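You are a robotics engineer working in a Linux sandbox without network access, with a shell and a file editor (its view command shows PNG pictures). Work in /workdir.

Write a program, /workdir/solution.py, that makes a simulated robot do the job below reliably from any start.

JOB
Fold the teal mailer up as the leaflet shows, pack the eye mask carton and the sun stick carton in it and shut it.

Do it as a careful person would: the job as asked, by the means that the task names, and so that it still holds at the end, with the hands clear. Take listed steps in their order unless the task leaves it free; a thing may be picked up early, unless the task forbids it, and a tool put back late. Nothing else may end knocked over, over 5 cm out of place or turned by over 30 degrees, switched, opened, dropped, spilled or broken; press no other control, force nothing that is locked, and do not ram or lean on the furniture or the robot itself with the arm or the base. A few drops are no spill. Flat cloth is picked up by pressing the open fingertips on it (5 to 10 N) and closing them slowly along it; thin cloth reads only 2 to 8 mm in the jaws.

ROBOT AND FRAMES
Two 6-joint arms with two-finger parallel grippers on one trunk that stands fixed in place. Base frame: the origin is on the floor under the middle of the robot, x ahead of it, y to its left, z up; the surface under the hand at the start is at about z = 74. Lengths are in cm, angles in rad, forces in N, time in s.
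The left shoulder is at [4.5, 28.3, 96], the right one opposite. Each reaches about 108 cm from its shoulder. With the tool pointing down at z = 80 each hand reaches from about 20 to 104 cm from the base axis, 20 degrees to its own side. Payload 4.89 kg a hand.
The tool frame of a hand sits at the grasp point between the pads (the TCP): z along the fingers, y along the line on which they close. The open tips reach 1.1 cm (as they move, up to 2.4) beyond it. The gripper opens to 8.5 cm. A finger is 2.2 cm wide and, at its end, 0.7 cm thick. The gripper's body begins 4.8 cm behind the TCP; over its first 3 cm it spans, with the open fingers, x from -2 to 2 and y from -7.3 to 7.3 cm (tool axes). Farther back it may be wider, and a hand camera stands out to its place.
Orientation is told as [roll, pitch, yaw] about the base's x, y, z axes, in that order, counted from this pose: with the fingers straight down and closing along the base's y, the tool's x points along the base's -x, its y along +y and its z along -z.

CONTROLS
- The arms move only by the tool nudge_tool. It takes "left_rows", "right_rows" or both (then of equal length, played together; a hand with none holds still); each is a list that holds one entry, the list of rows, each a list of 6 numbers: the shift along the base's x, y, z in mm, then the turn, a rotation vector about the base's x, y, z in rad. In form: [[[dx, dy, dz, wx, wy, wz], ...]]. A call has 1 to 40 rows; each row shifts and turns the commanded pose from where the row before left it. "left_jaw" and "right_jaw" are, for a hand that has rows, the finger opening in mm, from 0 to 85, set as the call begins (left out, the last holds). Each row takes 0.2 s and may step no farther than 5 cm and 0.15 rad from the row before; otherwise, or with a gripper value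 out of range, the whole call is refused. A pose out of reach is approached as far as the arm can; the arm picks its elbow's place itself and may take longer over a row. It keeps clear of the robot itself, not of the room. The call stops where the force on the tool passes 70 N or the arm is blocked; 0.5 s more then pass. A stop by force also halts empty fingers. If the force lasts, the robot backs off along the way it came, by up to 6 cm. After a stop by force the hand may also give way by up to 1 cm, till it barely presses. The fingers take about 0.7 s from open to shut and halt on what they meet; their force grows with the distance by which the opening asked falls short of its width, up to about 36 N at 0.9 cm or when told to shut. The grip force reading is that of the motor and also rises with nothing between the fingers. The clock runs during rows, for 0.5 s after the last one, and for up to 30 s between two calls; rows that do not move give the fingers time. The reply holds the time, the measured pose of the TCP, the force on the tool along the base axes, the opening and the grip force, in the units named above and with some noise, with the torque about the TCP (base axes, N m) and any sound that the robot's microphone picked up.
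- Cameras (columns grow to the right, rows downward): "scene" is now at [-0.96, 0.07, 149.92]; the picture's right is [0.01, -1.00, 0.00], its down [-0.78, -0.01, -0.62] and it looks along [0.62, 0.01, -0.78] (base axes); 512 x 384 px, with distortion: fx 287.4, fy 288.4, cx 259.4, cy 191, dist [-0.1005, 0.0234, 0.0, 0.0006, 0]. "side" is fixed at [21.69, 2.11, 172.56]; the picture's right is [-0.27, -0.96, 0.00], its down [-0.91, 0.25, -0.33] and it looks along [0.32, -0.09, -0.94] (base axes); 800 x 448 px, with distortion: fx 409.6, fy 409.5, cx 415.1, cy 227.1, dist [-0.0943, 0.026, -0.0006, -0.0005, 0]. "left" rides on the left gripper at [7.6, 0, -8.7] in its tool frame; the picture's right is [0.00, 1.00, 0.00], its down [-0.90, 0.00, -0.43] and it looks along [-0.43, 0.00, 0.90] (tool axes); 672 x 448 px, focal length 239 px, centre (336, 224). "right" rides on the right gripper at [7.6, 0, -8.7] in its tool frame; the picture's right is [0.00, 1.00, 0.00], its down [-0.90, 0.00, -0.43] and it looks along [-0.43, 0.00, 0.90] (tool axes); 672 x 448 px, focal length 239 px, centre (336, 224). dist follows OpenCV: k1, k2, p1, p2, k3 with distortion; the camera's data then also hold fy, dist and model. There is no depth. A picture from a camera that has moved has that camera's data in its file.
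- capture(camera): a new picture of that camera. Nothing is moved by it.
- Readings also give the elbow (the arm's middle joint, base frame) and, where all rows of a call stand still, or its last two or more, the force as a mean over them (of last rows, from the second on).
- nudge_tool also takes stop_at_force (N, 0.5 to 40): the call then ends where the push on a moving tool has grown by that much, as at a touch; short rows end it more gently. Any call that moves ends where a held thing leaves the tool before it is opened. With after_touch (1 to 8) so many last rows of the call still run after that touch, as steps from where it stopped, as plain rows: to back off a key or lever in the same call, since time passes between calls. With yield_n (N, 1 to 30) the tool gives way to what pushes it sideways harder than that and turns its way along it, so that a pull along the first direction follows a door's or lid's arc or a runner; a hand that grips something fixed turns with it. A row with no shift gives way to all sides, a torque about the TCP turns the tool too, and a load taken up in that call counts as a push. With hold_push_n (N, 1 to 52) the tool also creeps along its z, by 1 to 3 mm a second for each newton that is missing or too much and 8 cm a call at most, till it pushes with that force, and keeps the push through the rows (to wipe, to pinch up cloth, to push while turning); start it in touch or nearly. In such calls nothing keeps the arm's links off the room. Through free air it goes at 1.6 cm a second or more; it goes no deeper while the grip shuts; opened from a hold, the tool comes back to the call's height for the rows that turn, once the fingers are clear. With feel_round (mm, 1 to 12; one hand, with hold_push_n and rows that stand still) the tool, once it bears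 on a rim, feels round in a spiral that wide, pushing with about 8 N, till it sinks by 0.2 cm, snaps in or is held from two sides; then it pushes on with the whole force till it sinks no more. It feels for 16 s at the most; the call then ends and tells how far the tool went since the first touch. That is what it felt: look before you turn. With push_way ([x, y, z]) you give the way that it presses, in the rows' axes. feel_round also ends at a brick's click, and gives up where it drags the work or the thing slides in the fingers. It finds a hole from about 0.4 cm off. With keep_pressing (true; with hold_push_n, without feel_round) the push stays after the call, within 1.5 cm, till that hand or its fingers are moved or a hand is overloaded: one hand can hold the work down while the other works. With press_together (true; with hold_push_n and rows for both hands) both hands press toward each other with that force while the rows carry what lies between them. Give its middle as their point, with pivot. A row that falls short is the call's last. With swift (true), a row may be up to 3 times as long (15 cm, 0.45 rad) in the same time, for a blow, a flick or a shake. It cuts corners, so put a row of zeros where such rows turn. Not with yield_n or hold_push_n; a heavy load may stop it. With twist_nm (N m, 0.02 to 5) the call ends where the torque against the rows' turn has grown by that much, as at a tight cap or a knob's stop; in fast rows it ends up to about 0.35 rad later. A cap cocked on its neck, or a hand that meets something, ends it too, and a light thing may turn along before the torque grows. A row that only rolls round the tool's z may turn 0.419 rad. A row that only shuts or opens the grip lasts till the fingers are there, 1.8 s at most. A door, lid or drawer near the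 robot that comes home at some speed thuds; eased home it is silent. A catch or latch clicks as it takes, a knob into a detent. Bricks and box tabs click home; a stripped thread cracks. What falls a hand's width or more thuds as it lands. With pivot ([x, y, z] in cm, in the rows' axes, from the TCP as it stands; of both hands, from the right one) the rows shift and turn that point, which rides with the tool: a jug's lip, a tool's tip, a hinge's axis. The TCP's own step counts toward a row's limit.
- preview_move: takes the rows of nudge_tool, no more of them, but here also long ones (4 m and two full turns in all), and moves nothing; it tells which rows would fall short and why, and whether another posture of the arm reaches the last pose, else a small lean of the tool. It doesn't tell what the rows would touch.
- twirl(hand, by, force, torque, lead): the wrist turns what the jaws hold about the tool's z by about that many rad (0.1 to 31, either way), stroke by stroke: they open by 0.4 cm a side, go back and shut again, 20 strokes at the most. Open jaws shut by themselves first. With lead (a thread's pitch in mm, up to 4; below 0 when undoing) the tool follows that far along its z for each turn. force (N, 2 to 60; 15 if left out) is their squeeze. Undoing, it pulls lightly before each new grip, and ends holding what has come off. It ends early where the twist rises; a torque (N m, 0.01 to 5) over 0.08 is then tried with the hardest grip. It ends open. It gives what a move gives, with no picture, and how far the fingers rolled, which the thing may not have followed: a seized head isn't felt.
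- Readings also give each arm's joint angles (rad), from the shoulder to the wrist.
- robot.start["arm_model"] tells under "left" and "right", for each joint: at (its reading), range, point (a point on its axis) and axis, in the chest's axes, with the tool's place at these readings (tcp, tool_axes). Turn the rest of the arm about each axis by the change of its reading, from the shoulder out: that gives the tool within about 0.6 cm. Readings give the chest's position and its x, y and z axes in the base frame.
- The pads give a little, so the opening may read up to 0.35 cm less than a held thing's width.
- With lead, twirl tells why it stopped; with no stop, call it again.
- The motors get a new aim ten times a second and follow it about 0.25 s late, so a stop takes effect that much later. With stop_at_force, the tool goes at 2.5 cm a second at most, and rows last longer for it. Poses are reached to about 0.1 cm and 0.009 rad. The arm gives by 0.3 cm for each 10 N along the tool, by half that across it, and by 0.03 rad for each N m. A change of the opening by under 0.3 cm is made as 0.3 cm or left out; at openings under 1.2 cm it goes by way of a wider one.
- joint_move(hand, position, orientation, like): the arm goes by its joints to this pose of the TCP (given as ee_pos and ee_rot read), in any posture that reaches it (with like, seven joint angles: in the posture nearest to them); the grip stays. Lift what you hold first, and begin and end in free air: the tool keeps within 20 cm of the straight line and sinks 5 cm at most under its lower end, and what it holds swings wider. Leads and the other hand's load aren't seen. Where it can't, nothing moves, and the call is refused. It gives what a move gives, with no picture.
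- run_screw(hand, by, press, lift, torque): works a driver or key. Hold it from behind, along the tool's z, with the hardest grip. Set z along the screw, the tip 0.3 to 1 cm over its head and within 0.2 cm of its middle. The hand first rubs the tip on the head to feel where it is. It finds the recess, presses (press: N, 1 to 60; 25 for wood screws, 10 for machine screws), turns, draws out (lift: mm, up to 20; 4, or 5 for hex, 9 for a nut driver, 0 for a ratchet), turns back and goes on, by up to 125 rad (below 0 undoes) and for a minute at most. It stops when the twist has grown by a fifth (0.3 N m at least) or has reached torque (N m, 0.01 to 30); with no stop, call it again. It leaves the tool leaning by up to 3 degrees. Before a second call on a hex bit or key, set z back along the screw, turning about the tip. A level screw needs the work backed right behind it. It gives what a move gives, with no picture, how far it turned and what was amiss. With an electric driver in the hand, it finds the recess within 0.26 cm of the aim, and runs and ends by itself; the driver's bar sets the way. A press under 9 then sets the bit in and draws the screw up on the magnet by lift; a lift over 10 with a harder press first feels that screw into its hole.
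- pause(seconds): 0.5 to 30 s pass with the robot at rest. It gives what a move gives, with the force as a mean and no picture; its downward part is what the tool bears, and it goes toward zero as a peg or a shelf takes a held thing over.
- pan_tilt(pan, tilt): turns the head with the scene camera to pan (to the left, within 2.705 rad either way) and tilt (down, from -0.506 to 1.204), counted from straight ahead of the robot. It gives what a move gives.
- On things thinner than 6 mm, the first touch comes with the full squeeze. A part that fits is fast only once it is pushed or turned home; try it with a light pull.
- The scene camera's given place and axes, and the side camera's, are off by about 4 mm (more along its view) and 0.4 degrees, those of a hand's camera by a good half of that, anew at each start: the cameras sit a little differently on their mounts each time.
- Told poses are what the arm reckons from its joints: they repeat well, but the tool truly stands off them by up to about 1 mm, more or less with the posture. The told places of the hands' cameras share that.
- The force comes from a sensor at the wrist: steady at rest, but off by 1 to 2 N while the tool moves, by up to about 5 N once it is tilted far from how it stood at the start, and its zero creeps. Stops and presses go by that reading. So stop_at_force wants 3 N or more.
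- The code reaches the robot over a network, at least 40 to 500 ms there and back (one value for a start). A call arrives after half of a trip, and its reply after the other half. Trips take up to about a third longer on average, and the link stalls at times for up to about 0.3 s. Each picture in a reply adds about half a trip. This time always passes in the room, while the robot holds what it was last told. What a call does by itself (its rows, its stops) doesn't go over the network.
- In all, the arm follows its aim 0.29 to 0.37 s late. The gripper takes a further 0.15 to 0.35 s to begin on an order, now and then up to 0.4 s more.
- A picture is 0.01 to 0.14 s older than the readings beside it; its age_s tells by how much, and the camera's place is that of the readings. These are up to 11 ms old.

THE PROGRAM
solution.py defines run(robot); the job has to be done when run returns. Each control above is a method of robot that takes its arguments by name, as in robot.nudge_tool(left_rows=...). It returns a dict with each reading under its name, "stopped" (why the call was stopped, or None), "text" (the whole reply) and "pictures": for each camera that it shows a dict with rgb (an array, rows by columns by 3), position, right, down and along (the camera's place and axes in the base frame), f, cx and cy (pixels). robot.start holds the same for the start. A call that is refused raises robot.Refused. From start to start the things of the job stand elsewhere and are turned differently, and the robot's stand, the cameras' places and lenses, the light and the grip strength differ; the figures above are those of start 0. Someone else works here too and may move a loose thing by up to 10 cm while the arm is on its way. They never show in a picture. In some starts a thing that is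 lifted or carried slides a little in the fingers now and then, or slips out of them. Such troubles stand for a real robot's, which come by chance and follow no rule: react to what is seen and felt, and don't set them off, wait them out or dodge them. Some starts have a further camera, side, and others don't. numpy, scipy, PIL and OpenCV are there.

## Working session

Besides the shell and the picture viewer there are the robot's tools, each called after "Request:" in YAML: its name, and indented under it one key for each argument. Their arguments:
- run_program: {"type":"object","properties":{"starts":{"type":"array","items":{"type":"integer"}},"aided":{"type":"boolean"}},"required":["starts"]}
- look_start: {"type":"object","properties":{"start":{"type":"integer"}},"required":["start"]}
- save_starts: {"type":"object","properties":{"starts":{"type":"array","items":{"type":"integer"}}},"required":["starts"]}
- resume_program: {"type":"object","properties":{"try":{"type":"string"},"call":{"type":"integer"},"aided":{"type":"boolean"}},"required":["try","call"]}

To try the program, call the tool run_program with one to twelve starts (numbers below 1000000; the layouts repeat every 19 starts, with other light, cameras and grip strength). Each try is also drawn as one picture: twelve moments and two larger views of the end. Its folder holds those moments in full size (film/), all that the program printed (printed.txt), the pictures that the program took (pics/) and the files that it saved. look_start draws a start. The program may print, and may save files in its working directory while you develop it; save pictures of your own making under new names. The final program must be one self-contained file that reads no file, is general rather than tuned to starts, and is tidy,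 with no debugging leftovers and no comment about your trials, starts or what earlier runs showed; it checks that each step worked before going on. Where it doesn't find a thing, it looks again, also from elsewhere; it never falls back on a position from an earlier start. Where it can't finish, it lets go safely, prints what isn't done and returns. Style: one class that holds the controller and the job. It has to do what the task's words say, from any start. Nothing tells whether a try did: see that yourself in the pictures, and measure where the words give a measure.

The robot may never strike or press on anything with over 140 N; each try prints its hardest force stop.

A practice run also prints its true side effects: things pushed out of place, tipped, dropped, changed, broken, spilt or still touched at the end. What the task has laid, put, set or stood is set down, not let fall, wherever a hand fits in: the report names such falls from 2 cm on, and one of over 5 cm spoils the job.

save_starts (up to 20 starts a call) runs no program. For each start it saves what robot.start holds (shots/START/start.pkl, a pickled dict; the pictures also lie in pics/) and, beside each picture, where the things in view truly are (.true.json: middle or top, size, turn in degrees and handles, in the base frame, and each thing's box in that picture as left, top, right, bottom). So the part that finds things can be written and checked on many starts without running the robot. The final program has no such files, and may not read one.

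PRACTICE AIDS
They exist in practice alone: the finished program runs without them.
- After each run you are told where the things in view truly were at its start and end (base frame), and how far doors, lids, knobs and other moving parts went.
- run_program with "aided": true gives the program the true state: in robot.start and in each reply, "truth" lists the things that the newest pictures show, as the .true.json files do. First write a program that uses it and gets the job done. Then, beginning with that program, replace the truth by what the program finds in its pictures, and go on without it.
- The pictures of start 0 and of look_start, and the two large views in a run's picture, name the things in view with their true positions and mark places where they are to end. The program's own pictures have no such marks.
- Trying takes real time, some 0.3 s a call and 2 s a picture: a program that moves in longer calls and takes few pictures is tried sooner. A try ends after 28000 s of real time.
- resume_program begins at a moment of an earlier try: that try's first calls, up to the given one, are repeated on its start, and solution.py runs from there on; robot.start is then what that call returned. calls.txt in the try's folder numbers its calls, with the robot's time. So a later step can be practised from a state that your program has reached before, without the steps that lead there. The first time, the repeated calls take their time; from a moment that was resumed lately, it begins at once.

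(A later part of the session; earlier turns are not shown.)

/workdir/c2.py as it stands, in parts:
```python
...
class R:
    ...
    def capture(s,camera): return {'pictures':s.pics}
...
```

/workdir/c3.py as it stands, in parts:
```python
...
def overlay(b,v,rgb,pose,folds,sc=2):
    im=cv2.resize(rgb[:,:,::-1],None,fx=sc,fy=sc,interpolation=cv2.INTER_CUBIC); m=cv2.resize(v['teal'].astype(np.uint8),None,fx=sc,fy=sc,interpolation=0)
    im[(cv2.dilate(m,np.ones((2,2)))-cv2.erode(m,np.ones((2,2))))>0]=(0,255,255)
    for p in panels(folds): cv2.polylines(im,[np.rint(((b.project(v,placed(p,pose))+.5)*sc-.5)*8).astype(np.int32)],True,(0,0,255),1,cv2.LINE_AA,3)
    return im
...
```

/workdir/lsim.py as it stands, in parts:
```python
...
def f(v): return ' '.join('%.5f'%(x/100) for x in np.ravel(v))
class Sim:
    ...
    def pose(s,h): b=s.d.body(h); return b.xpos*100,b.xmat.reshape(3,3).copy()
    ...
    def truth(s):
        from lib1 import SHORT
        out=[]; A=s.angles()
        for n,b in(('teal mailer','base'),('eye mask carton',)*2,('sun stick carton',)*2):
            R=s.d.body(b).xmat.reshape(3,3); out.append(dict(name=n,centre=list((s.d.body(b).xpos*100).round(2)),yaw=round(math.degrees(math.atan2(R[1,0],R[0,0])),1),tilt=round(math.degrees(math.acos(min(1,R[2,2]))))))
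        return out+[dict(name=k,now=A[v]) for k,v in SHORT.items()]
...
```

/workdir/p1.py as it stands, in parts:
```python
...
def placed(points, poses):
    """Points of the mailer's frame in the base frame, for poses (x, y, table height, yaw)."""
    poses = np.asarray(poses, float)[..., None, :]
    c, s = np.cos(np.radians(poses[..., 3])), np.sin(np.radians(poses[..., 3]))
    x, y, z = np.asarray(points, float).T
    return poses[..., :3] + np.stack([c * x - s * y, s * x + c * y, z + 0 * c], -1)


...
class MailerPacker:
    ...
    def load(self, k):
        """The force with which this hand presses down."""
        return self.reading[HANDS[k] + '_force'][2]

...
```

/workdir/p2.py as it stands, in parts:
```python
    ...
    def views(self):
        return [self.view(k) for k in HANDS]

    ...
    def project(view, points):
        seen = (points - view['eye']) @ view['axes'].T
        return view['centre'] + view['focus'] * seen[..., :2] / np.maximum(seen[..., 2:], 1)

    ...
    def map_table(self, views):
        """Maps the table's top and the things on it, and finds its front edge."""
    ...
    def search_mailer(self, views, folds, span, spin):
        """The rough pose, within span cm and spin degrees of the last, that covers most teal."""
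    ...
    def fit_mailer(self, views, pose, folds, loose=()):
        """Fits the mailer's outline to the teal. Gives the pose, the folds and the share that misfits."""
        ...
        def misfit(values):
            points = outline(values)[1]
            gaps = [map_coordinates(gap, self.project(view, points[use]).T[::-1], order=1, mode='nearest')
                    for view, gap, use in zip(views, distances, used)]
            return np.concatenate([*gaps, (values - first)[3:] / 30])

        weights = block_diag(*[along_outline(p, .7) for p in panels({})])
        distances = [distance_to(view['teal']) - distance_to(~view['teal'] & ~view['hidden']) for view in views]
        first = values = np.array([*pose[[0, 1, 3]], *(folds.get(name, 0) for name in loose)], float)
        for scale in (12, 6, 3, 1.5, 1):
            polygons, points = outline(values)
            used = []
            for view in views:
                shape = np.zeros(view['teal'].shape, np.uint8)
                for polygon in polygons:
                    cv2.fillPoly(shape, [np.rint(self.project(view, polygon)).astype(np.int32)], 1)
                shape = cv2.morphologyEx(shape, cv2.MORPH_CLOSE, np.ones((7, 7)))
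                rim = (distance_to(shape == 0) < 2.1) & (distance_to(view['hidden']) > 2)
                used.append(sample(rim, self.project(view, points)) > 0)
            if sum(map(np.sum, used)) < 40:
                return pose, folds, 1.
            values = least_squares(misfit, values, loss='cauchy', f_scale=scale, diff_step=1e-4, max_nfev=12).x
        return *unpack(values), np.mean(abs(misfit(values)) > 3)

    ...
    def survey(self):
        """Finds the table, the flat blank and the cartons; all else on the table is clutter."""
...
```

```bash
cd /workdir && cat lsim.py && cat mk.sh && cat f.sh
```

```text
"""Rough local model of the mailer and two floating grippers, with a mock of the robot's calls."""
import mujoco, pickle, math, time, json, glob
import numpy as np, cv2
from scipy.spatial.transform import Rotation as Rot
from kin import Arm
R0=np.diag([-1.,1,-1])
class Refused(Exception): pass
def f(v): return ' '.join('%.5f'%(x/100) for x in np.ravel(v))
class Sim:
    Refused=Refused
    def __init__(s,start=14,pose=None,mu=.36,creep=1.,cartons=None,wedge=True):
        st=pickle.load(open(f'/workdir/shots/{start}/start.pkl','rb')); T={}
        for fn in glob.glob(f'/workdir/shots/{start}/pics/*.true.json'):
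            for t in json.load(open(fn))['things']: T[t['name']]=t
        s.edge={0:38,1:48,2:43,3:38,4:48,5:53,6:48,7:48,8:43,9:58,10:43,11:38,12:53,13:38,14:43,15:53,16:53,17:53,18:48}[start]
        s.ball=np.array(T['pink rugby ball']['centre']) if 'pink rugby ball' in T else np.array([s.edge+34.5,32,79.6])
        pose=pose or (*T['teal mailer']['centre'][:2],T['teal mailer']['yaw'])
        s.meshes=[]; s.crease={}; s.creep=creep
        CARD=f'priority="2" friction="{mu} .001 .0001" contype="1" conaffinity="7" rgba=".2 .65 .6 1" density="170"'
        def mesh(pts,attr,name=''):
            n='m%d'%len(s.meshes); s.meshes.append(f'<mesh name="{n}" vertex="{f(pts)}"/>')
            return f'<geom type="mesh" mesh="{n}" {attr} '+(f'name="{name}"' if name else '')+'/>'
        def slab(poly,attr=CARD): return mesh([(x,y,z) for x,y in poly for z in (-.15,.15)],attr)
        def rect(x0,x1,y0,y1,attr=CARD): return f'<geom type="box" pos="{f([(x0+x1)/2,(y0+y1)/2,0])}" size="{f([abs(x1-x0)/2,abs(y1-y0)/2,.15])}" {attr}/>'
        def panel(name,piv,ax,w,geo,kids=''):
            s.crease[name]=w
            return f'<body name="{name}"><joint name="{name}" pos="{f([*piv,0])}" axis="{ax[0]} {ax[1]} 0" range="-100 {139 if name in ("F","B") else 175}" armature="2e-5" damping="{w*2e-4}" frictionloss="{w*7e-4}" solreflimit=".004 1" solimplimit=".95 .99 .001" solimpfriction=".999 .999 .001" solreffriction=".004 1"/>{geo}{kids}</body>'
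        def ear(n,sx,sy): return panel(n,(8.98*sx,0),(0,-sx),5.3,slab([(x*sx,y*sy) for x,y in [(9,5.3),(13.2,5.3),(13.5,5.6),(13.5,9),(11,10.55),(9,10.65)]]))
        def wing(n,sx): return panel(n,(8.2*sx,0),(0,-sx),8.5,slab([(x*sx,y) for x,y in [(8.22,11.15),(10,11.65),(12,13.5),(13.2,15.2),(13.2,17.5),(11.5,18.8),(8.22,19.7)]]))
        def side(n,sx):
            inner=panel(n+'i',(15.9*sx,0),(0,-sx),9.3,slab([(15.9*sx,4.6),(15.9*sx,-4.6),(21.62*sx,4.35),(21.62*sx,-4.35)])+rect(21.6*sx,21.87*sx,-.8,.8,CARD.replace('.2 .65 .6','1 1 1')))
            return panel(n+'o',(9.32*sx,0),(0,-sx),10,rect(9.32*sx,15.23*sx,-5.05,5.05),panel(n+'t',(15.23*sx,0),(0,-sx),9.3,rect(15.23*sx,15.9*sx,-4.65,4.65),inner))
        base=rect(-8.42,8.42,-4.9,4.9)+''.join(rect(8.42*k,9.3*k,1.1*j,4.9*j) for k in(1,-1) for j in(1,-1))+''.join(rect(8.95*k,9.3*k,-1.1,1.1) for k in (1,-1))
        front=panel('F',(0,-4.9),(-1,0),18,rect(-9,-1.1,-4.9,-10.82)+rect(1.1,9,-4.9,-10.82)+rect(-1.1,1.1,-4.9,-9.8),ear('RFe',1,-1)+ear('LFe',-1,-1))
        tuck=panel('tuck',(0,20.27),(1,0),15.6,slab([(x*k,y) for k in(1,-1) for x,y in [(7.8,20.27),(7.8,23.5),(7.2,24.9),(5.8,25.52)]]))
        lid=panel('lid',(0,10.82),(1,0),16.4,rect(-8.2,8.2,10.82,20.27),tuck+wing('Rw',1)+wing('Lw',-1))
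        back=panel('B',(0,4.9),(1,0),18,rect(-9,9,4.9,10.82),lid+ear('RBe',1,1)+ear('LBe',-1,1))
        box=f'<body name="base" pos="{f([pose[0],pose[1],74.15])}" euler="0 0 {pose[2]}"><freejoint/>{base}{front}{back}{side("R",1)}{side("L",-1)}</body>'
        hands=''; eq=''; act=''
        for h,ct,ca in (('left',2,5),('right',4,3)):
            G=f'friction=".9 .005 .0001" contype="{ct}" conaffinity="{ca}" rgba=".3 .3 .33 1" density="300"'
            def bx(c,sz,n,e='0 0 0'): return f'<geom name="{h}_{n}" type="box" pos="{f(c)}" size="{f(sz)}" euler="{e}" {G}/>'
            g=bx((0,0,-6.5),(2,2.2,1.7),'palm')+mesh([(x*i,y*j,z) for x,y,z in[(2,3,-6),(2,4.2,-8.4),(3.7,2,-8.6),(2,3.7,-11),(3.7,2,-11)] for i in(1,-1) for j in(1,-1)],G,h+'_body')
            g+=f'<geom name="{h}_neck" type="cylinder" pos="{f([0,0,-15])}" size=".039 .05" {G}/>'+bx((8.1,0,-9.7),(1.4,1.6,1.6),'cam','0 -25.5 0')+bx((5,0,-11.3),(2,1,.4),'arm','0 -25.5 0')+bx((-4.2,0,-9.6),(1.2,1.6,2.1),'box')
            for k,n in ((1,'a'),(-1,'b')):
                def uv(u,v): return (k*(4.25+u-5.02),1.1-v+3.36)
                pts=lambda L,w:[(x,*uv(u,v)) for u,v in L for x in(w,-w)]
                backp=pts([(.65,.5),(1.3,.8),(1.3,3.9),(.65,3.9)],1.0); knuck=pts([(.1,3.9),(1.5,3.9),(3,4.6),(3.1,5.4),(.3,5.1)],1.35)
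                fol=mesh(backp+knuck,G,f'{h}_{n}knuck') if wedge else mesh(backp,G,f'{h}_{n}back')+mesh(knuck,G,f'{h}_{n}knuck')
                y,z=uv(.34,1.875); fol+=bx((0,y,z),(1.1,.34,1.875),n+'pad').replace('.3 .3 .33','.7 .7 .7')
                y,z=uv(2.57,5.1)
                fol+=f'<body pos="{f([0,y,z])}"><joint name="{h}{n}3" axis="{k} 0 0" armature=".001"/>{bx((0,-k*.3,-2.5),(.9,.6,2.9),n+"coupler",f"{-k*7.4} 0 0")}</body>'
                g+=f'<body pos="{f([0,k*1.32,-7.76])}" gravcomp="1"><joint name="{h}{n}1" axis="{k} 0 0" armature=".004" damping=".6"/>{bx((0,k*1.85,2.2),(1.9,.6,2.9),n+"link",f"{-k*40} 0 0")}<body pos="{f([0,k*3.7,4.4])}"><joint name="{h}{n}2" axis="{k} 0 0" armature=".001"/>{fol}</body></body>'
                eq+=f'<joint joint1="{h}{n}2" joint2="{h}{n}1" polycoef="0 -1 0 0 0"/><joint joint1="{h}{n}3" joint2="{h}{n}1" polycoef="0 1.0 0 0 0"/>'
            eq+=f'<joint joint1="{h}b1" joint2="{h}a1"/>'
            act+=f'<position name="{h}" joint="{h}a1" kp="50" forcerange="-3.8 3.8"/>'
            hands+=f'<body name="{h}" gravcomp="1"><freejoint name="{h}"/><inertial pos="0 0 0" mass="3" diaginertia=".03 .03 .03"/><body gravcomp="1">{g}</body></body>'
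        cs=''
        for i,(n,sz,col) in enumerate((('eye mask carton',(5.75,2.6,.9),'.6 .9 .6'),('sun stick carton',(4.75,1.5,.9),'1 .6 .2'))):
            p=cartons[i] if cartons else (*T[n]['centre'][:2],T[n]['yaw'])
            cs+=f'<body name="{n}" pos="{f([p[0],p[1],74.9])}" euler="0 0 {p[2]}"><freejoint/><geom type="box" size="{f(sz)}" mass=".04" priority="1" friction=".6" condim="4" contype="1" conaffinity="7" rgba="{col} 1"/></body>'
        xml=f'''<mujoco><option timestep=".001" integrator="implicitfast" cone="elliptic" impratio="10"/>
<default><geom solref=".004 1" solimp=".98 .998 .0005"/><equality solref=".003 1" solimp=".99 .999 .001"/></default><asset>{"".join(s.meshes)}</asset><worldbody>
<geom name="table" type="box" pos="{f([s.edge+35,0,73])}" size=".35 .65 .01" conaffinity="7" rgba=".75 .6 .45 1"/>
<geom name="ball" type="ellipsoid" pos="{f(s.ball)}" size=".052 .088 .052" conaffinity="7" rgba=".9 .1 .4 1"/>
<geom name="stand" type="box" pos="{f([s.ball[0],s.ball[1],74.4])}" size=".08 .115 .005" conaffinity="7" rgba=".1 .1 .4 1"/>
<geom name="leaflet" type="box" pos="{f([s.edge+55,0,87.3])}" euler="0 30 0" size=".003 .22 .155" conaffinity="7" rgba="1 1 1 1"/>
{box}{hands}{cs}</worldbody><equality>{eq}</equality><actuator>{act}</actuator></mujoco>'''
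        s.m=m=mujoco.MjModel.from_xml_string(xml); s.d=d=mujoco.MjData(m)
        s.names=list(s.crease); s.jid=np.array([m.joint(n).id for n in s.names]); s.qa=m.jnt_qposadr[s.jid]; s.w=np.array([s.crease[n] for n in s.names])
        s.rest=np.zeros(len(s.w)); s.peak=np.zeros(len(s.w))
        s.arm={h:Arm(st['arm_model'][h]) for h in('left','right')}; s.q={h:s.arm[h].q0.copy() for h in s.arm}
        s.cmd={}; s.jaw={}; s.force={}; s.aim={}
        for h in s.arm:
            s.cmd[h]=(np.array(st[h+'_ee_pos']),R0.copy()); s.jaw[h]=85; s.aim[h]=0.; a=m.joint(h).qposadr[0]
            d.qpos[a:a+3]=s.cmd[h][0]/100; d.qpos[a+3:a+7]=(0,0,1,0); s.force[h]=np.zeros(3); k=m.joint(h).dofadr[0]
            m.dof_damping[k:k+3]=120; m.dof_damping[k+3:k+6]=2.5
        s.latched={}; s.heard=''; s.st=st; s.touch={}; s.warn={}; s.film=[]; mujoco.mj_forward(m,d); s.start=s.reply(); s.start['arm_model']=st['arm_model']; s.start['pictures']={}
    def state(s): return pickle.dumps((s.d.qpos.copy(),s.d.qvel.copy(),s.d.time,s.rest,s.peak,s.q,s.cmd,s.jaw,s.aim,s.latched))
    def load(s,b):
        qp,qv,s.d.time,s.rest,s.peak,s.q,s.cmd,s.jaw,s.aim,*L=pickle.loads(b); s.latched=L[0] if L else {}; s.d.qpos[:]=qp; s.d.qvel[:]=qv; mujoco.mj_forward(s.m,s.d); s.tick(); s.start=s.reply(); s.start['arm_model']=s.st['arm_model']; s.start['pictures']={}
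    def pose(s,h): b=s.d.body(h); return b.xpos*100,b.xmat.reshape(3,3).copy()
    def tick(s):
        m,d=s.m,s.d; th=np.degrees(d.qpos[s.qa]); s.peak=np.maximum(s.peak,abs(th))
        el=np.maximum(13,s.peak-.52*(s.peak-9)-np.clip(s.peak-100,0,40)*.08)
        s.rest=np.clip(s.rest,th-el,th+el)
        s.rest+=np.sign(th)*np.maximum(0,.60*abs(th)-np.sign(th)*s.rest)*(abs(th)>25)*.01/4*s.creep
        Mx=s.w*np.interp(s.peak,[0,13,90,140],[.011,.011,.008,.008])
        m.jnt_stiffness[s.jid]=Mx/np.radians(el); m.qpos_spring[s.qa]=np.radians(s.rest)
        for h in s.arm:
            t=math.atan2(3.7,4.4)-math.asin((s.jaw[h]/20-.55-(.3 if s.jaw[h]==0 else 0))/5.75); s.aim[h]+=np.clip(t-s.aim[h],-.012,.012); d.actuator(h).ctrl=s.aim[h]
        for i in range(5):
            for h in s.arm:
                p,R=s.pose(h); F=(s.cmd[h][0]-p)*np.array([18,18,26]); W=cv2.Rodrigues(s.cmd[h][1]@R.T)[0][:,0]*33
                d.body(h).xfrc_applied=np.r_[F,W]; s.force[h]=-F
            mujoco.mj_step(m,d,2)
        for side in 'RL':
            A=[th[s.names.index(side+c)] for c in 'oti']
            if not s.latched.get(side) and abs(A[0]-90)<4 and abs(A[1]-90)<9 and abs(A[1]+A[2]-180)<2:
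                s.latched[side]=A; s.heard='heard: click'
        for side,A in s.latched.items():
            for c,a in zip('oti',A): m.jnt_range[m.joint(side+c).id]=np.radians([a-.3,a+.3])
        if round(d.time*100)%5==0:
            F=np.zeros(6)
            for i in range(d.ncon):
                c=d.contact[i]; n=[m.geom(g).name or m.body(m.geom_bodyid[g]).name for g in (c.geom1,c.geom2)]
                if any(k.startswith(('left_','right_')) for k in n) or 'stand' in n or 'leaflet' in n:
                    mujoco.mj_contactForce(m,d,i,F); k='~'.join(sorted(n))
                    if F[0]>.02: s.touch[k]=max(s.touch.get(k,0),F[0])
    def links(s,h):
        p,R,P,A=s.arm[h].fk(s.q[h]); z=R[:,2]; a=A[1]*np.sign(A[1]@(P[1]-P[0]))
        el=P[2]+a*((P[1]-P[2])@a)
        return [(P[1],el,6),(el,P[2],6.3),(P[2],P[3],4.5),(P[3]-a*4,P[4],4.2),(P[4]-(p-z*24.2-P[4])*.5,p-z*24.2,4.2),(p-z*28,p-z*10,4.2)]
    def check(s):
        L={h:s.links(h) for h in s.arm}; t=np.linspace(0,1,9)[:,None]
        S={h:(np.vstack([a+(b-a)*t for a,b,r in L[h]]),np.repeat([r for a,b,r in L[h]],9)) for h in L}
        def put(k,v,lim):
            if v<lim: s.warn[k]=min(s.warn.get(k,99),v)
        put('arms',(np.linalg.norm(S['left'][0][:,None]-S['right'][0],axis=2)-S['left'][1][:,None]-S['right'][1]).min(),3)
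        for h,(P,r) in S.items():
            q=P-s.ball; q[:,1]=np.maximum(0,abs(q[:,1])-3.6); put(h+' ball',(np.linalg.norm(q,axis=1)-r-5.2).min(),3)
            put(h+' table',(P[:,2]-74-r).min(),1.5)
            put(h+' bar',(np.hypot(np.maximum(0,P[18:,0]-18),np.maximum(0,P[18:,2]-81))-r[18:]).min(),3)
            put(h+' leaflet',((s.edge+47+(np.minimum(P[:,2],101)-74)*.58-P[:,0])*.87+np.maximum(0,P[:,2]-101)-r).min(),3)
            a=s.arm[h]; put(h+' joint%d'%np.argmin(np.minimum(s.q[h]-a.rng[:,0],a.rng[:,1]-s.q[h])),np.minimum(s.q[h]-a.rng[:,0],a.rng[:,1]-s.q[h]).min(),.12)
            put(h+' wrist',abs(math.sin(s.q[h][4])),.25)
    def nudge_tool(s,left_rows=None,right_rows=None,left_jaw=None,right_jaw=None,stop_at_force=None,**kw):
        rows={h:np.array(r[0],float) for h,r in(('left',left_rows),('right',right_rows)) if r}
        for h,j in(('left',left_jaw),('right',right_jaw)):
            if j is not None:
                if h not in rows or not 0<=j<=85: raise Refused('jaw')
                s.jaw[h]=j
        n={len(r) for r in rows.values()}; assert len(n)==1 and max(n)<=40
        for r in rows.values(): assert np.linalg.norm(r[:,:3],axis=1).max()<=50.01 and np.linalg.norm(r[:,3:],axis=1).max()<=.1501
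        stop=None; f0=dict(s.force)
        for i in range(n.pop()):
            k=20 if not stop_at_force else max(20,int(max(np.linalg.norm(r[i,:3]) for r in rows.values())*4))
            for j in range(k):
                for h,r in rows.items(): s.cmd[h]=(s.cmd[h][0]+r[i,:3]/10/k,cv2.Rodrigues(r[i,3:]/k)[0]@s.cmd[h][1])
                s.tick()
                for h,r in rows.items():
                    F=s.force[h]+r[i,:3]/10/k*120
                    if np.linalg.norm(F)>70 or stop_at_force and np.linalg.norm(F-f0[h])>stop_at_force: stop='force'
                if stop: break
            for h in rows:
                s.q[h],ok=s.arm[h].ik(*s.cmd[h],s.q[h])
                if not ok: s.warn[h+' reach']=0
            s.check()
            if stop:
                for h in s.arm: s.cmd[h]=s.pose(h)
                break
        for j in range(50): s.tick()
        return s.reply(stop)
    def pause(s,seconds):
        for j in range(int(seconds*100)): s.tick()
        return s.reply()
    def pan_tilt(s,**k): return s.reply()
    def capture(s,camera): return dict(truth=s.truth(),pictures={},text='',stopped=None)
    def angles(s): return dict(zip(s.names,np.degrees(s.d.qpos[s.qa])))
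    def truth(s):
        from lib1 import SHORT
        out=[]; A=s.angles()
        for n,b in(('teal mailer','base'),('eye mask carton',)*2,('sun stick carton',)*2):
            R=s.d.body(b).xmat.reshape(3,3); out.append(dict(name=n,centre=list((s.d.body(b).xpos*100).round(2)),yaw=round(math.degrees(math.atan2(R[1,0],R[0,0])),1),tilt=round(math.degrees(math.acos(min(1,R[2,2]))))))
        return out+[dict(name=k,now=A[v]) for k,v in SHORT.items()]
    def reply(s,stop=None):
        r=dict(clock=s.d.time,stopped=stop,text=s.heard,truth=s.truth(),pictures={}); s.heard=''
        for h in s.arm:
            p,R=s.pose(h); r[h+'_ee_pos']=list(p); r[h+'_ee_rot']=list(Rot.from_matrix(R@R0.T).as_euler('xyz')); r[h+'_force']=list(s.force[h])
            r[h+'_width']=round(max(0,2*(5.75*math.sin(math.atan2(3.7,4.4)-s.d.joint(h+'a1').qpos[0])+.55)),2); r[h+'_grip_force']=abs(s.d.actuator(h).force[0])*9.5
            q=s.q[h]; r[h+'_joint angles']=[q[0],q[1],0,*q[2:]]
        return r
    def report(s,tag=''):
        b=s.truth()[0]
        print('##',tag,'t%.0f'%s.d.time,'(%.1f %.1f %.1f) %.1f/%d'%(*b['centre'],b['yaw'],b['tilt']),' '.join('%s=%.0f'%kv for kv in s.angles().items() if abs(kv[1])>1.5),'|',' '.join('%s:%.1f'%(k.replace('left_','l.').replace('right_','r.'),v) for k,v in s.touch.items()),'|',' '.join('!%s %.2f'%kv for kv in s.warn.items()))
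        s.touch={}; s.warn={}
    def render(s,az=-120,el=25,at=(0,0,6),span=34,W=400,H=300,tag=''):
        b=s.d.body('base'); yaw=math.atan2(b.xmat[3],b.xmat[0]); A=Rot.from_euler('z',yaw).as_matrix()
        c=np.array([b.xpos[0],b.xpos[1],.74])+A@np.array(at)/100; a,e=math.radians(az),math.radians(el)
        v=A@np.array([math.cos(a)*math.cos(e),math.sin(a)*math.cos(e),math.sin(e)]); rt=np.cross([0,0,1],v); rt/=np.linalg.norm(rt); up=np.cross(v,rt)
        xs=(np.arange(W)-W/2)*span/100/W; ys=(H/2-np.arange(H))*span/100/W
        D=(xs[None,:,None]*rt+ys[:,None,None]*up-v*.42).reshape(-1,3); D/=np.linalg.norm(D,axis=1)[:,None]
        gid=np.zeros(W*H,np.int32); dist=np.zeros(W*H); N=np.zeros(W*H*3)
        mujoco.mj_multiRay(s.m,s.d,c+v*.42,D.ravel(),None,1,-1,gid,dist,N,W*H,3.)
        N=N.reshape(-1,3); L=v*.6+np.array([0,0,.6])+rt*.4; sh=.45+.55*np.abs(N@L)/np.linalg.norm(L)
        im=np.where(gid[:,None]>=0,s.m.geom_rgba[gid,:3]*sh[:,None],.85).reshape(H,W,3); g=np.where(gid>=0,s.m.geom_bodyid[gid],-1).reshape(H,W)
        im[1:][g[1:]!=g[:-1]]*=.45; im[:,1:][g[:,1:]!=g[:,:-1]]*=.45
        im=(im*255).astype(np.uint8)[:,:,::-1].copy(); cv2.putText(im,str(tag),(4,14),0,.45,(0,0,200),1); s.film.append(im); return im
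    def save(s,fn='/workdir/v/l.png',cols=4):
        F=s.film+[np.zeros_like(s.film[0])]*(-len(s.film)%cols); cv2.imwrite(fn,np.vstack([np.hstack(F[i:i+cols]) for i in range(0,len(F),cols)])); s.film=[]
cd /workdir; cat p1.py p2.py p3.py p4.py > mailer.py
sed -E 's/ (RFe|LFe|RBe|LBe|Ri|Rt|Ro|Li|Lt|Lo)=[0-9-]+//g' | cut -c1-260
```

```bash
cd /workdir && cat c1.py c2.py c3.py; cat solution.py; ls runs; ls shots/0 shots/0/pics
```

```text
import json,glob,numpy as np,pickle,cv2
from vis import *
E={0:38,1:48,2:43,3:38,4:48,5:53,6:48,7:48,8:43,9:58,10:43,11:38,12:53,13:38,14:43,15:53,16:53,17:53,18:48}
def truth(s):
    T={}
    for fn in glob.glob(f'/workdir/shots/{s}/pics/*.true.json'):
        for t in json.load(open(fn))['things']: T[t['name']]=t
    return T
if __name__=='__main__':
  np.set_printoptions(precision=2,suppress=True,linewidth=200)
  for s in range(19):
    T=truth(s); st=pickle.load(open(f'shots/{s}/start.pkl','rb'))
    for h in ('left','right'):
        c=st['pictures'][h]; im=cv2.GaussianBlur(c['rgb'].astype(np.float32),(0,0),1)+4; L=np.log(im); F=np.dstack([L[...,0]-L[...,1],L[...,2]-L[...,1],L[...,1]])
        tab=(F[...,0]>.12)&(F[...,0]<.5)&(F[...,1]<-.12)&(im[...,1]>50); ref=np.median(F[tab],0)
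        out='%2d %s tab %s sd %s'%(s,h[0],ref,F[tab].std(0))
        for n,(a,b,z) in (('teal mailer',(8,4,74.3)),('eye mask carton',(5,2,75.8)),('sun stick carton',(4.3,1.1,75.8))):
            t=T[n]; y=np.radians(t['yaw']); g=np.random.rand(400,2)*2-1; P=np.c_[t['centre'][0]+g[:,0]*a*np.cos(y)-g[:,1]*b*np.sin(y),t['centre'][1]+g[:,0]*a*np.sin(y)+g[:,1]*b*np.cos(y),np.full(400,z)]
            uv=proj(c,P).round().astype(int); ok=(uv[:,0]>=0)&(uv[:,0]<672)&(uv[:,1]>=0)&(uv[:,1]<270)
            if ok.sum()>200: out+=' %s %s'%(n[:3],np.median(F[uv[ok,1],uv[ok,0]],0)-ref)
        print(out, 'grip',np.median(im[420:445,300:370].reshape(-1,3),0).round(0)-4)
import pickle,time,sys,json
from mailer import *; from c1 import truth,E
np.set_printoptions(precision=2,suppress=True,linewidth=200)
class R:
    def __init__(s,st,pics): s.start=st; s.pics=pics
    def capture(s,camera): return {'pictures':s.pics}
def tyaw(T):
    a,b=(T.get('teal mailer %s inner wall'%h) for h in('left','right'))
    return math.degrees(math.atan2(b['centre'][1]-a['centre'][1],b['centre'][0]-a['centre'][0])) if a and b else T['teal mailer']['yaw']
if __name__=='__main__':
  ims=[]
  for s,fn in [(3,'026_start3'),(9,'026_start9'),(16,'026_start16')]+[(s,None) for s in range(19)]:
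    T=truth(s); st=pickle.load(open(f'shots/{s}/start.pkl','rb')); pics=pickle.load(open(f'runs/{fn}/survey.pkl','rb')) if fn else st['pictures']
    b=MailerPacker(R(st,pics)); t=time.time(); V=b.views(); ok=b.map_table(V); b.pose[:2]=(70,0)
    p=b.search_mailer(V,{},45,180); tr=np.r_[T['teal mailer']['centre'][:2],74,tyaw(T)]
    p2,_,m=b.fit_mailer(V,p,{}); e=lambda p:np.r_[(p-tr)[:2],wrap((p-tr)[3])]
    o='%2d %d edge %5.2f %5.2f err %s mis %.2f'%(s,ok,b.edge[0]-E[s],math.degrees(b.edge[1]),e(p2),m)
    for v in V: o+=' %s'%e(b.fit_mailer([v],p2,{})[0])
    for n in CARTONS: o+=' %s '%n[0]+(str(np.r_[b.cartons[n][:2]-T[n]['centre'][:2],wrap(b.cartons[n][2]-T[n]['yaw'],180)].round(1)) if b.find_carton(n,V) else 'NONE')
    print(o,'%.1fs'%(time.time()-t))
    if fn: ims.append(np.hstack([np.dstack([b.table*90,b.free*200,b.free*0]).astype(np.uint8)[::-1,::-1]]+[cv2.resize(np.dstack([v['teal']*255+v['white']*255,v['teal']*255+v['green']*255+v['wood']*90+v['white']*255+v['orange']*140,v['wood']*140+v['orange']*255+v['white']*255+v['hidden']*50]).clip(0,255).astype(np.uint8),(375,250)) for v in V]))
  cv2.imwrite('v/m.png',np.vstack(ims))
from c2 import *
def overlay(b,v,rgb,pose,folds,sc=2):
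    im=cv2.resize(rgb[:,:,::-1],None,fx=sc,fy=sc,interpolation=cv2.INTER_CUBIC); m=cv2.resize(v['teal'].astype(np.uint8),None,fx=sc,fy=sc,interpolation=0)
    im[(cv2.dilate(m,np.ones((2,2)))-cv2.erode(m,np.ones((2,2))))>0]=(0,255,255)
    for p in panels(folds): cv2.polylines(im,[np.rint(((b.project(v,placed(p,pose))+.5)*sc-.5)*8).astype(np.int32)],True,(0,0,255),1,cv2.LINE_AA,3)
    return im
if __name__=='__main__':
  ims=[]
  for s,h in((4,1),(8,0)):
    st=pickle.load(open(f'shots/{s}/start.pkl','rb')); b=MailerPacker(R(st,st['pictures'])); V=b.views(); b.map_table(V); b.pose[:2]=(70,0)
    p,_,m=b.fit_mailer(V,b.search_mailer(V,{},45,180),{}); p,_,m=b.fit_mailer([V[h]],p,{}); print(m)
    c=b.project(V[h],placed([[0,6,0]],p))[0]; im=overlay(b,V[h],st['pictures'][('left','right')[h]]['rgb'],p,{},2.5); x=int(np.clip(c[0]*2.5-400,0,880)); ims.append(im[:760,x:x+800])
  cv2.imwrite('v/m.png',np.hstack(ims))
import sys; sys.path.insert(0,'/workdir')
from e1 import *
def run(robot):
  try:
    b=Steps(robot); b.frame(); exp(b)
  except SystemExit: b.show('abort')
002_start14
003_start14
004_start14
005_start14
006_start14
007_start14
008_start4
009_start4
010_start4
011_start4
012_start4
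013_start14
014_start14
015_start14
016_start14
017_start14
018_start14
019_start14
020_start14
021_start14
022_start14
023_start14
024_start14
025_start14
026_start16
026_start3
026_start9
027_start14
shots/0:
pics
start.pkl

shots/0/pics:
000_left.json
000_left.png
000_left.true.json
000_right.json
000_right.png
000_right.true.json
000_scene.json
000_scene.png
000_scene.true.json
000_side.json
000_side.png
000_side.true.json
```

```bash
cd /workdir && python - <<'E'
import re
s=open('p2.py').read()
s=s.replace("""            gaps = [map_coordinates(gap, self.project(view, points[use]).T[::-1], order=1, mode='nearest')
                    for view, gap, use in zip(views, distances, used)]
            return np.concatenate([*gaps, (values - first)[3:] / 30])
""","""            gaps = [map_coordinates(gap, self.project(view, points[use]).T[::-1], order=1, mode='nearest')
                    * ((points[use] - view['eye']) @ view['axes'][2]) / view['focus']
                    for view, gap, use in zip(views, distances, used)]
            return np.concatenate([*gaps, (values - first)[3:] / 200])
""")
s=s.replace("for scale in (12, 6, 3, 1.5, 1):","for scale in (2, 1, .5, .25, .15):")
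s=s.replace("np.mean(abs(misfit(values)) > 3)","np.mean(abs(misfit(values)) > .5)")
open('p2.py','w').write(s)
s=open('lsim.py').read()
s=s.replace('rgba=".2 .65 .6 1" density','rgba=".31 .6 .585 1" density').replace("CARD.replace('.2 .65 .6','1 1 1')","CARD")
s=s.replace("'.6 .9 .6'","'.65 .8 .64'").replace("'1 .6 .2'","'.81 .6 .33'")
s=s.replace("""pos="{f([s.edge+35,0,73])}" size=".35 .65 .01" """,'''pos="{f([s.edge+35,s.ball[1]-38.6,73])}" size=".35 .6 .01" ''')
s=s.replace("""s.ball=np.array(T['pink rugby ball']['centre']) if 'pink rugby ball' in T else np.array([s.edge+34.5,32,79.6])""","""s.ball=np.array([s.edge+34.5,{0:37,1:42,2:37,3:32,4:42,5:42,6:37,7:37,8:37,9:37,10:42,11:27,12:37,13:27,14:42,15:27,16:27,17:32,18:37}[start],79.6])""")
s=s.replace('rgba=".3 .3 .33 1"','rgba=".15 .15 .16 1"').replace(".replace('.3 .3 .33','.7 .7 .7')",".replace('.15 .15 .16','.2 .2 .2')")
s=s.replace("""    def capture(s,camera): return dict(truth=s.truth(),pictures={},text='',stopped=None)
""","""    def capture(s,camera):
        p,R=s.pose(camera); eye=p+R@(7.6,0,-8.7); A=np.array([[0,1,0],[-.902,0,-.431],[-.431,0,.902]])@R.T; W,H=672,448
        u,v=np.meshgrid((np.arange(W)-336)/239,(np.arange(H)-224)/239); D=np.c_[u.ravel(),v.ravel(),np.ones(W*H)]@A; D/=np.linalg.norm(D,axis=1)[:,None]
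        gid=np.zeros(W*H,np.int32); dist=np.zeros(W*H); N=np.zeros(W*H*3); g=s.m.geom(camera+'_cam').id,s.m.geom(camera+'_arm').id
        for i in g: s.m.geom_group[i]=3
        mujoco.mj_multiRay(s.m,s.d,eye/100,D.ravel(),np.array([1,1,1,0,0,0],np.uint8),1,-1,gid,dist,N,W*H,3.)
        for i in g: s.m.geom_group[i]=0
        sh=.6+.4*np.abs(N.reshape(-1,3)@(.2,.3,.93)); im=(np.where(gid[:,None]>=0,s.m.geom_rgba[gid,:3]*sh[:,None],.45).reshape(H,W,3)*255).astype(np.uint8)
        return dict(truth=s.truth(),pictures={camera:dict(rgb=im,position=eye+R@s.camerr[camera],right=A[0],down=A[1],along=A[2],f=239,cx=336,cy=224)},text='',stopped=None)
""")
s=s.replace("s.latched={}; s.heard=''; s.st=st;","s.camerr={h:np.random.default_rng(start*2+(h=='left')).normal(size=3)*.2 for h in s.arm}; s.latched={}; s.heard=''; s.st=st;")
open('lsim.py','w').write(s)
E
sh mk.sh; sed -i 's/b.free\*200,b.free\*0/b.clutter*200,b.clutter*0/' c2.py; timeout 550 python c2.py; cat lib1.py | head -30
```

```text
 3 1 edge  0.24  0.03 err [ 0.32  0.06 -0.5 ] mis 0.41 [0.59 0.07 0.2 ] [ 0.44 -0.22 -0.39] e [0.2 0.1 0. ] s [-0.3 -0.2 -0.4] 1.2s
 9 1 edge -0.19 -0.21 err [ 0.35 -0.08  0.28] mis 0.48 [0.41 0.37 0.21] [ 0.41 -0.64  0.11] e [-0.   0.3  0.3] s [0.4 0.1 0.6] 0.9s
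16 1 edge -0.44  0.13 err [-0.31 -0.2   0.08] mis 0.38 [-0.51 -0.47 -0.34] [ 0.24 -0.15 -0.32] e [-0.3 -0.3 -0.2] s [-0.1 -0.1  0.4] 0.9s
 0 0 edge  2.50  0.00 err [ 0.05 -0.16 -0.05] mis 0.08 [ 0.15 -0.32 -0.04] [-0.16  0.17  0.19] e [ 0.1 -0.  -0.2] s [-0.1 -0.4  0.3] 1.0s
 1 1 edge -0.47  0.15 err [ 0.   -0.17 -0.06] mis 0.21 [-0.01 -0.18 -0.04] [-0.   -0.18 -0.06] e [ 0.1 -0.2 -0.5] s [-0.  -0.2  0.7] 0.9s
 2 1 edge -0.09  0.00 err [-0.13 -0.27  0.14] mis 0.25 [-0.54 -0.09 -0.1 ] [ 0.14 -0.62  0.16] e [-0.4 -0.1 -0.4] s [ 0.2 -0.5  0.7] 1.1s
 3 1 edge  0.24 -0.01 err [ 0.36 -0.03 -0.35] mis 0.15 [0.48 0.03 0.15] [ 0.43 -0.32 -0.27] e [ 0.1 -0.2  0.4] s [ 0.  -0.1 -0.9] 0.9s
 4 1 edge -0.24  0.25 err [-0.26  0.26 -0.41] mis 0.29 [-0.17 -0.38 -0.15] [-0.34  0.4  -0.2 ] e [-0.2 -0.3  0.3] s [-0.4  0.1  0.1] 1.1s
 5 1 edge -0.22 -0.32 err [ 0.21 -0.17  0.29] mis 0.18 [ 0.24 -0.4   0.  ] [ 0.25 -0.   -0.02] e [0.2 0.  0.1] s [ 0.2 -0.1  0.2] 0.9s
 6 1 edge  0.10 -0.27 err [ 0.17 -0.01  0.3 ] mis 0.30 [0.17 0.02 0.35] [ 0.25 -0.1   0.1 ] e [ 0.2 -0.1 -0.2] s [ 0.1  0.3 -0.7] 1.1s
 7 1 edge  0.04 -0.22 err [ 0.15 -0.42  0.02] mis 0.18 [ 0.09 -0.51  0.14] [0.47 0.1  0.02] e [ 0.1 -0.2  0. ] s [ 0.4 -0.   0.2] 1.0s
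 8 1 edge  0.01 -0.05 err [-0.25  0.03 -0.03] mis 0.04 [-0.04 -0.25 -0.44] [-0.14  0.19 -0.04] e [-0.  -0.1 -0.4] s [ 0.2  0.2 -0.3] 1.1s
 9 1 edge  0.04 -0.31 err [0.28 0.04 0.29] mis 0.29 [0.32 0.31 0.26] [ 0.5  -0.08 -0.01] e [-0.2  0.4  0.3] s [ 0.4 -0.   0.1] 0.9s
10 1 edge -0.16  0.18 err [ 0.09 -0.42  0.2 ] mis 0.12 [ 0.2  -0.52  0.  ] [ 0.1  -0.09 -0.32] e [0.3 0.1 0.1] s [-0.1 -0.3 -0.5] 1.0s
11 1 edge -0.04 -0.21 err [-0.33  0.19  0.18] mis 0.07 [0.12 0.04 0.25] [-0.5   0.36 -0.05] e [-0.   0.4  0.4] s [-0.7 -0.1  0. ] 0.9s
12 1 edge -0.05  0.55 err [-0.08 -0.01  0.22] mis 0.10 [-0.4   0.09  0.13] [-0.01 -0.06  0.35] e [ 0.1  0.1 -0.1] s [0.5 0.  5.6] 0.9s
13 1 edge  0.02 -0.05 err [-0.17 -0.26  0.07] mis 0.25 [-0.16 -0.2   0.11] [ 0.2  -1.03 -0.09] e [-0.3  0.1  0. ] s [ 0.1 -0.3 -0.2] 1.1s
14 1 edge -0.25  0.07 err [-0.22 -0.07  0.09] mis 0.03 [-0.29  0.    0.22] [-0.17 -0.15 -0.12] e [-0.4  0.4 -0.3] s [-0.2 -0.2  0.3] 0.9s
15 1 edge  0.13  0.45 err [-0.18  0.02 -0.06] mis 0.11 [ 0.21  0.42 -0.47] [-0.19  0.07 -0.11] e [ 0.3 -0.2 -0.1] s [-0.1  0.3  0.2] 1.1s
16 1 edge -0.52 -0.15 err [-0.1  -0.12  0.05] mis 0.24 [-0.24 -0.06  0.02] [ 0.02 -0.3  -0.99] e [-0.2 -0.1 -0.3] s [ 0.1 -0.  -0.2] 0.9s
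17 1 edge -0.05 -0.50 err [ 0.1  -0.5   0.27] mis 0.24 [ 0.1  -0.57 -0.03] [0.09 0.39 0.57] e [ 0.2 -0.3 -0.2] s [ 0.6  0.5 -0.2] 1.0s
18 1 edge -0.24  0.03 err [-0.19 -0.15 -0.09] mis 0.18 [-0.25 -0.1  -0.05] [ 0.3  -0.46 -0.66] e [-0.1  0.2  0. ] s [ 0.3 -0.2 -0.7] 1.0s
from lib0 import *
SHORT={'teal mailer '+a:b for a,b in [('front wall','F'),('back wall','B'),('lid','lid'),('tuck flap','tuck'),('right outer wall','Ro'),('right wall top','Rt'),('right inner wall','Ri'),('left outer wall','Lo'),('left wall top','Lt'),('left inner wall','Li'),('right front ear','RFe'),('left front ear','LFe'),('right back ear','RBe'),('left back ear','LBe'),('right lid wing','Rw'),('left lid wing','Lw')]}
def unit(v): v=np.array(v,float); return v/np.linalg.norm(v)
def tool(z,cam):
    z=unit(z); x=np.array(cam,float); x=unit(x-z*(x@z)); return np.stack([x,np.cross(z,x),z],1)
class M(Bot):
    def frame(s):
        if 'teal mailer' not in s.T: s.snap('scene')
        m=s.T['teal mailer']; s.o=np.array([*m['centre'][:2],74.0]); s.A=rot(Z,m['yaw']); print('frame',s.o,m['yaw'])
    def P(s,p,R,tip=(0,0,2.4)):
        return s.o+s.A@(np.array(p,float)-R@np.array(tip)), s.A@R
    def tip(s,h,tip=(0,0,2.4)):
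        p,R=s.pose(h); return s.A.T@(p+R@np.array(tip)-s.o)
    def F(s,h):
        return s.A.T@np.array(s.last.get(h+'_mean force',s.last[h+'_force']))
    def rep(s,h,tag='',tip=(0,0,2.4)):
        extra=[l for l in s.last['text'].split('\n') if not l.startswith(('left_','right_','clock','chest','head','left joints','right joints'))]
        print(tag,h,'t%.0f'%s.last['clock'],'tip',s.tip(h,tip),'F',s.F(h),'w',s.last[h+'_width'],extra or '')
    def ang(s,tag='',cams=('side',)):
        T={}
        for c in cams:
            r=s.snap(c)
            for k in r.get('truth',[]): T[k['name']]=k
        m=T.get('teal mailer',{})
        print('  >>',tag,'t%.0f'%s.last['clock'],m.get('centre'),m.get('yaw'),m.get('tilt'),' '.join('%s=%.0f'%(v,T[k]['now']) for k,v in SHORT.items() if k in T))
    def still(s,h,n=2,**kw):
        return s.note(s.r.nudge_tool(**{h+'_rows':[[[0]*6]*n]},**kw))
    def press(s,h,f,n=4,**kw):
        r=s.still(h,n,hold_push_n=f,**kw); s.cmd[h]=s.pose(h); return r
```

```bash
cd /workdir && cat > c5.py <<'E'
from c3 import *
ims=[]
for s in (3,9):
    st=pickle.load(open(f'shots/{s}/start.pkl','rb')); pics=pickle.load(open(f'runs/026_start{s}/survey.pkl','rb')); b=MailerPacker(R(st,pics)); V=b.views(); b.map_table(V); b.pose[:2]=(70,0)
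    p0,_,m=b.fit_mailer(V,b.search_mailer(V,{},45,180),{})
    for h in (0,1):
        p,_,m=b.fit_mailer([V[h]],p0,{}); print(m)
        c=b.project(V[h],placed([[0,6,0]],p))[0]; im=overlay(b,V[h],pics[('left','right')[h]]['rgb'],p,{},3); x=int(np.clip(c[0]*3-350,0,672*3-700)); y=int(np.clip(c[1]*3-280,0,448*3-560)); ims.append(im[y:y+560,x:x+700])
cv2.imwrite('v/m.png',np.vstack([np.hstack(ims[:2]),np.hstack(ims[2:])]))
E
python c5.py
```

```text
0.4897119341563786
0.502092050209205
0.5102880658436214
0.4263959390862944
```

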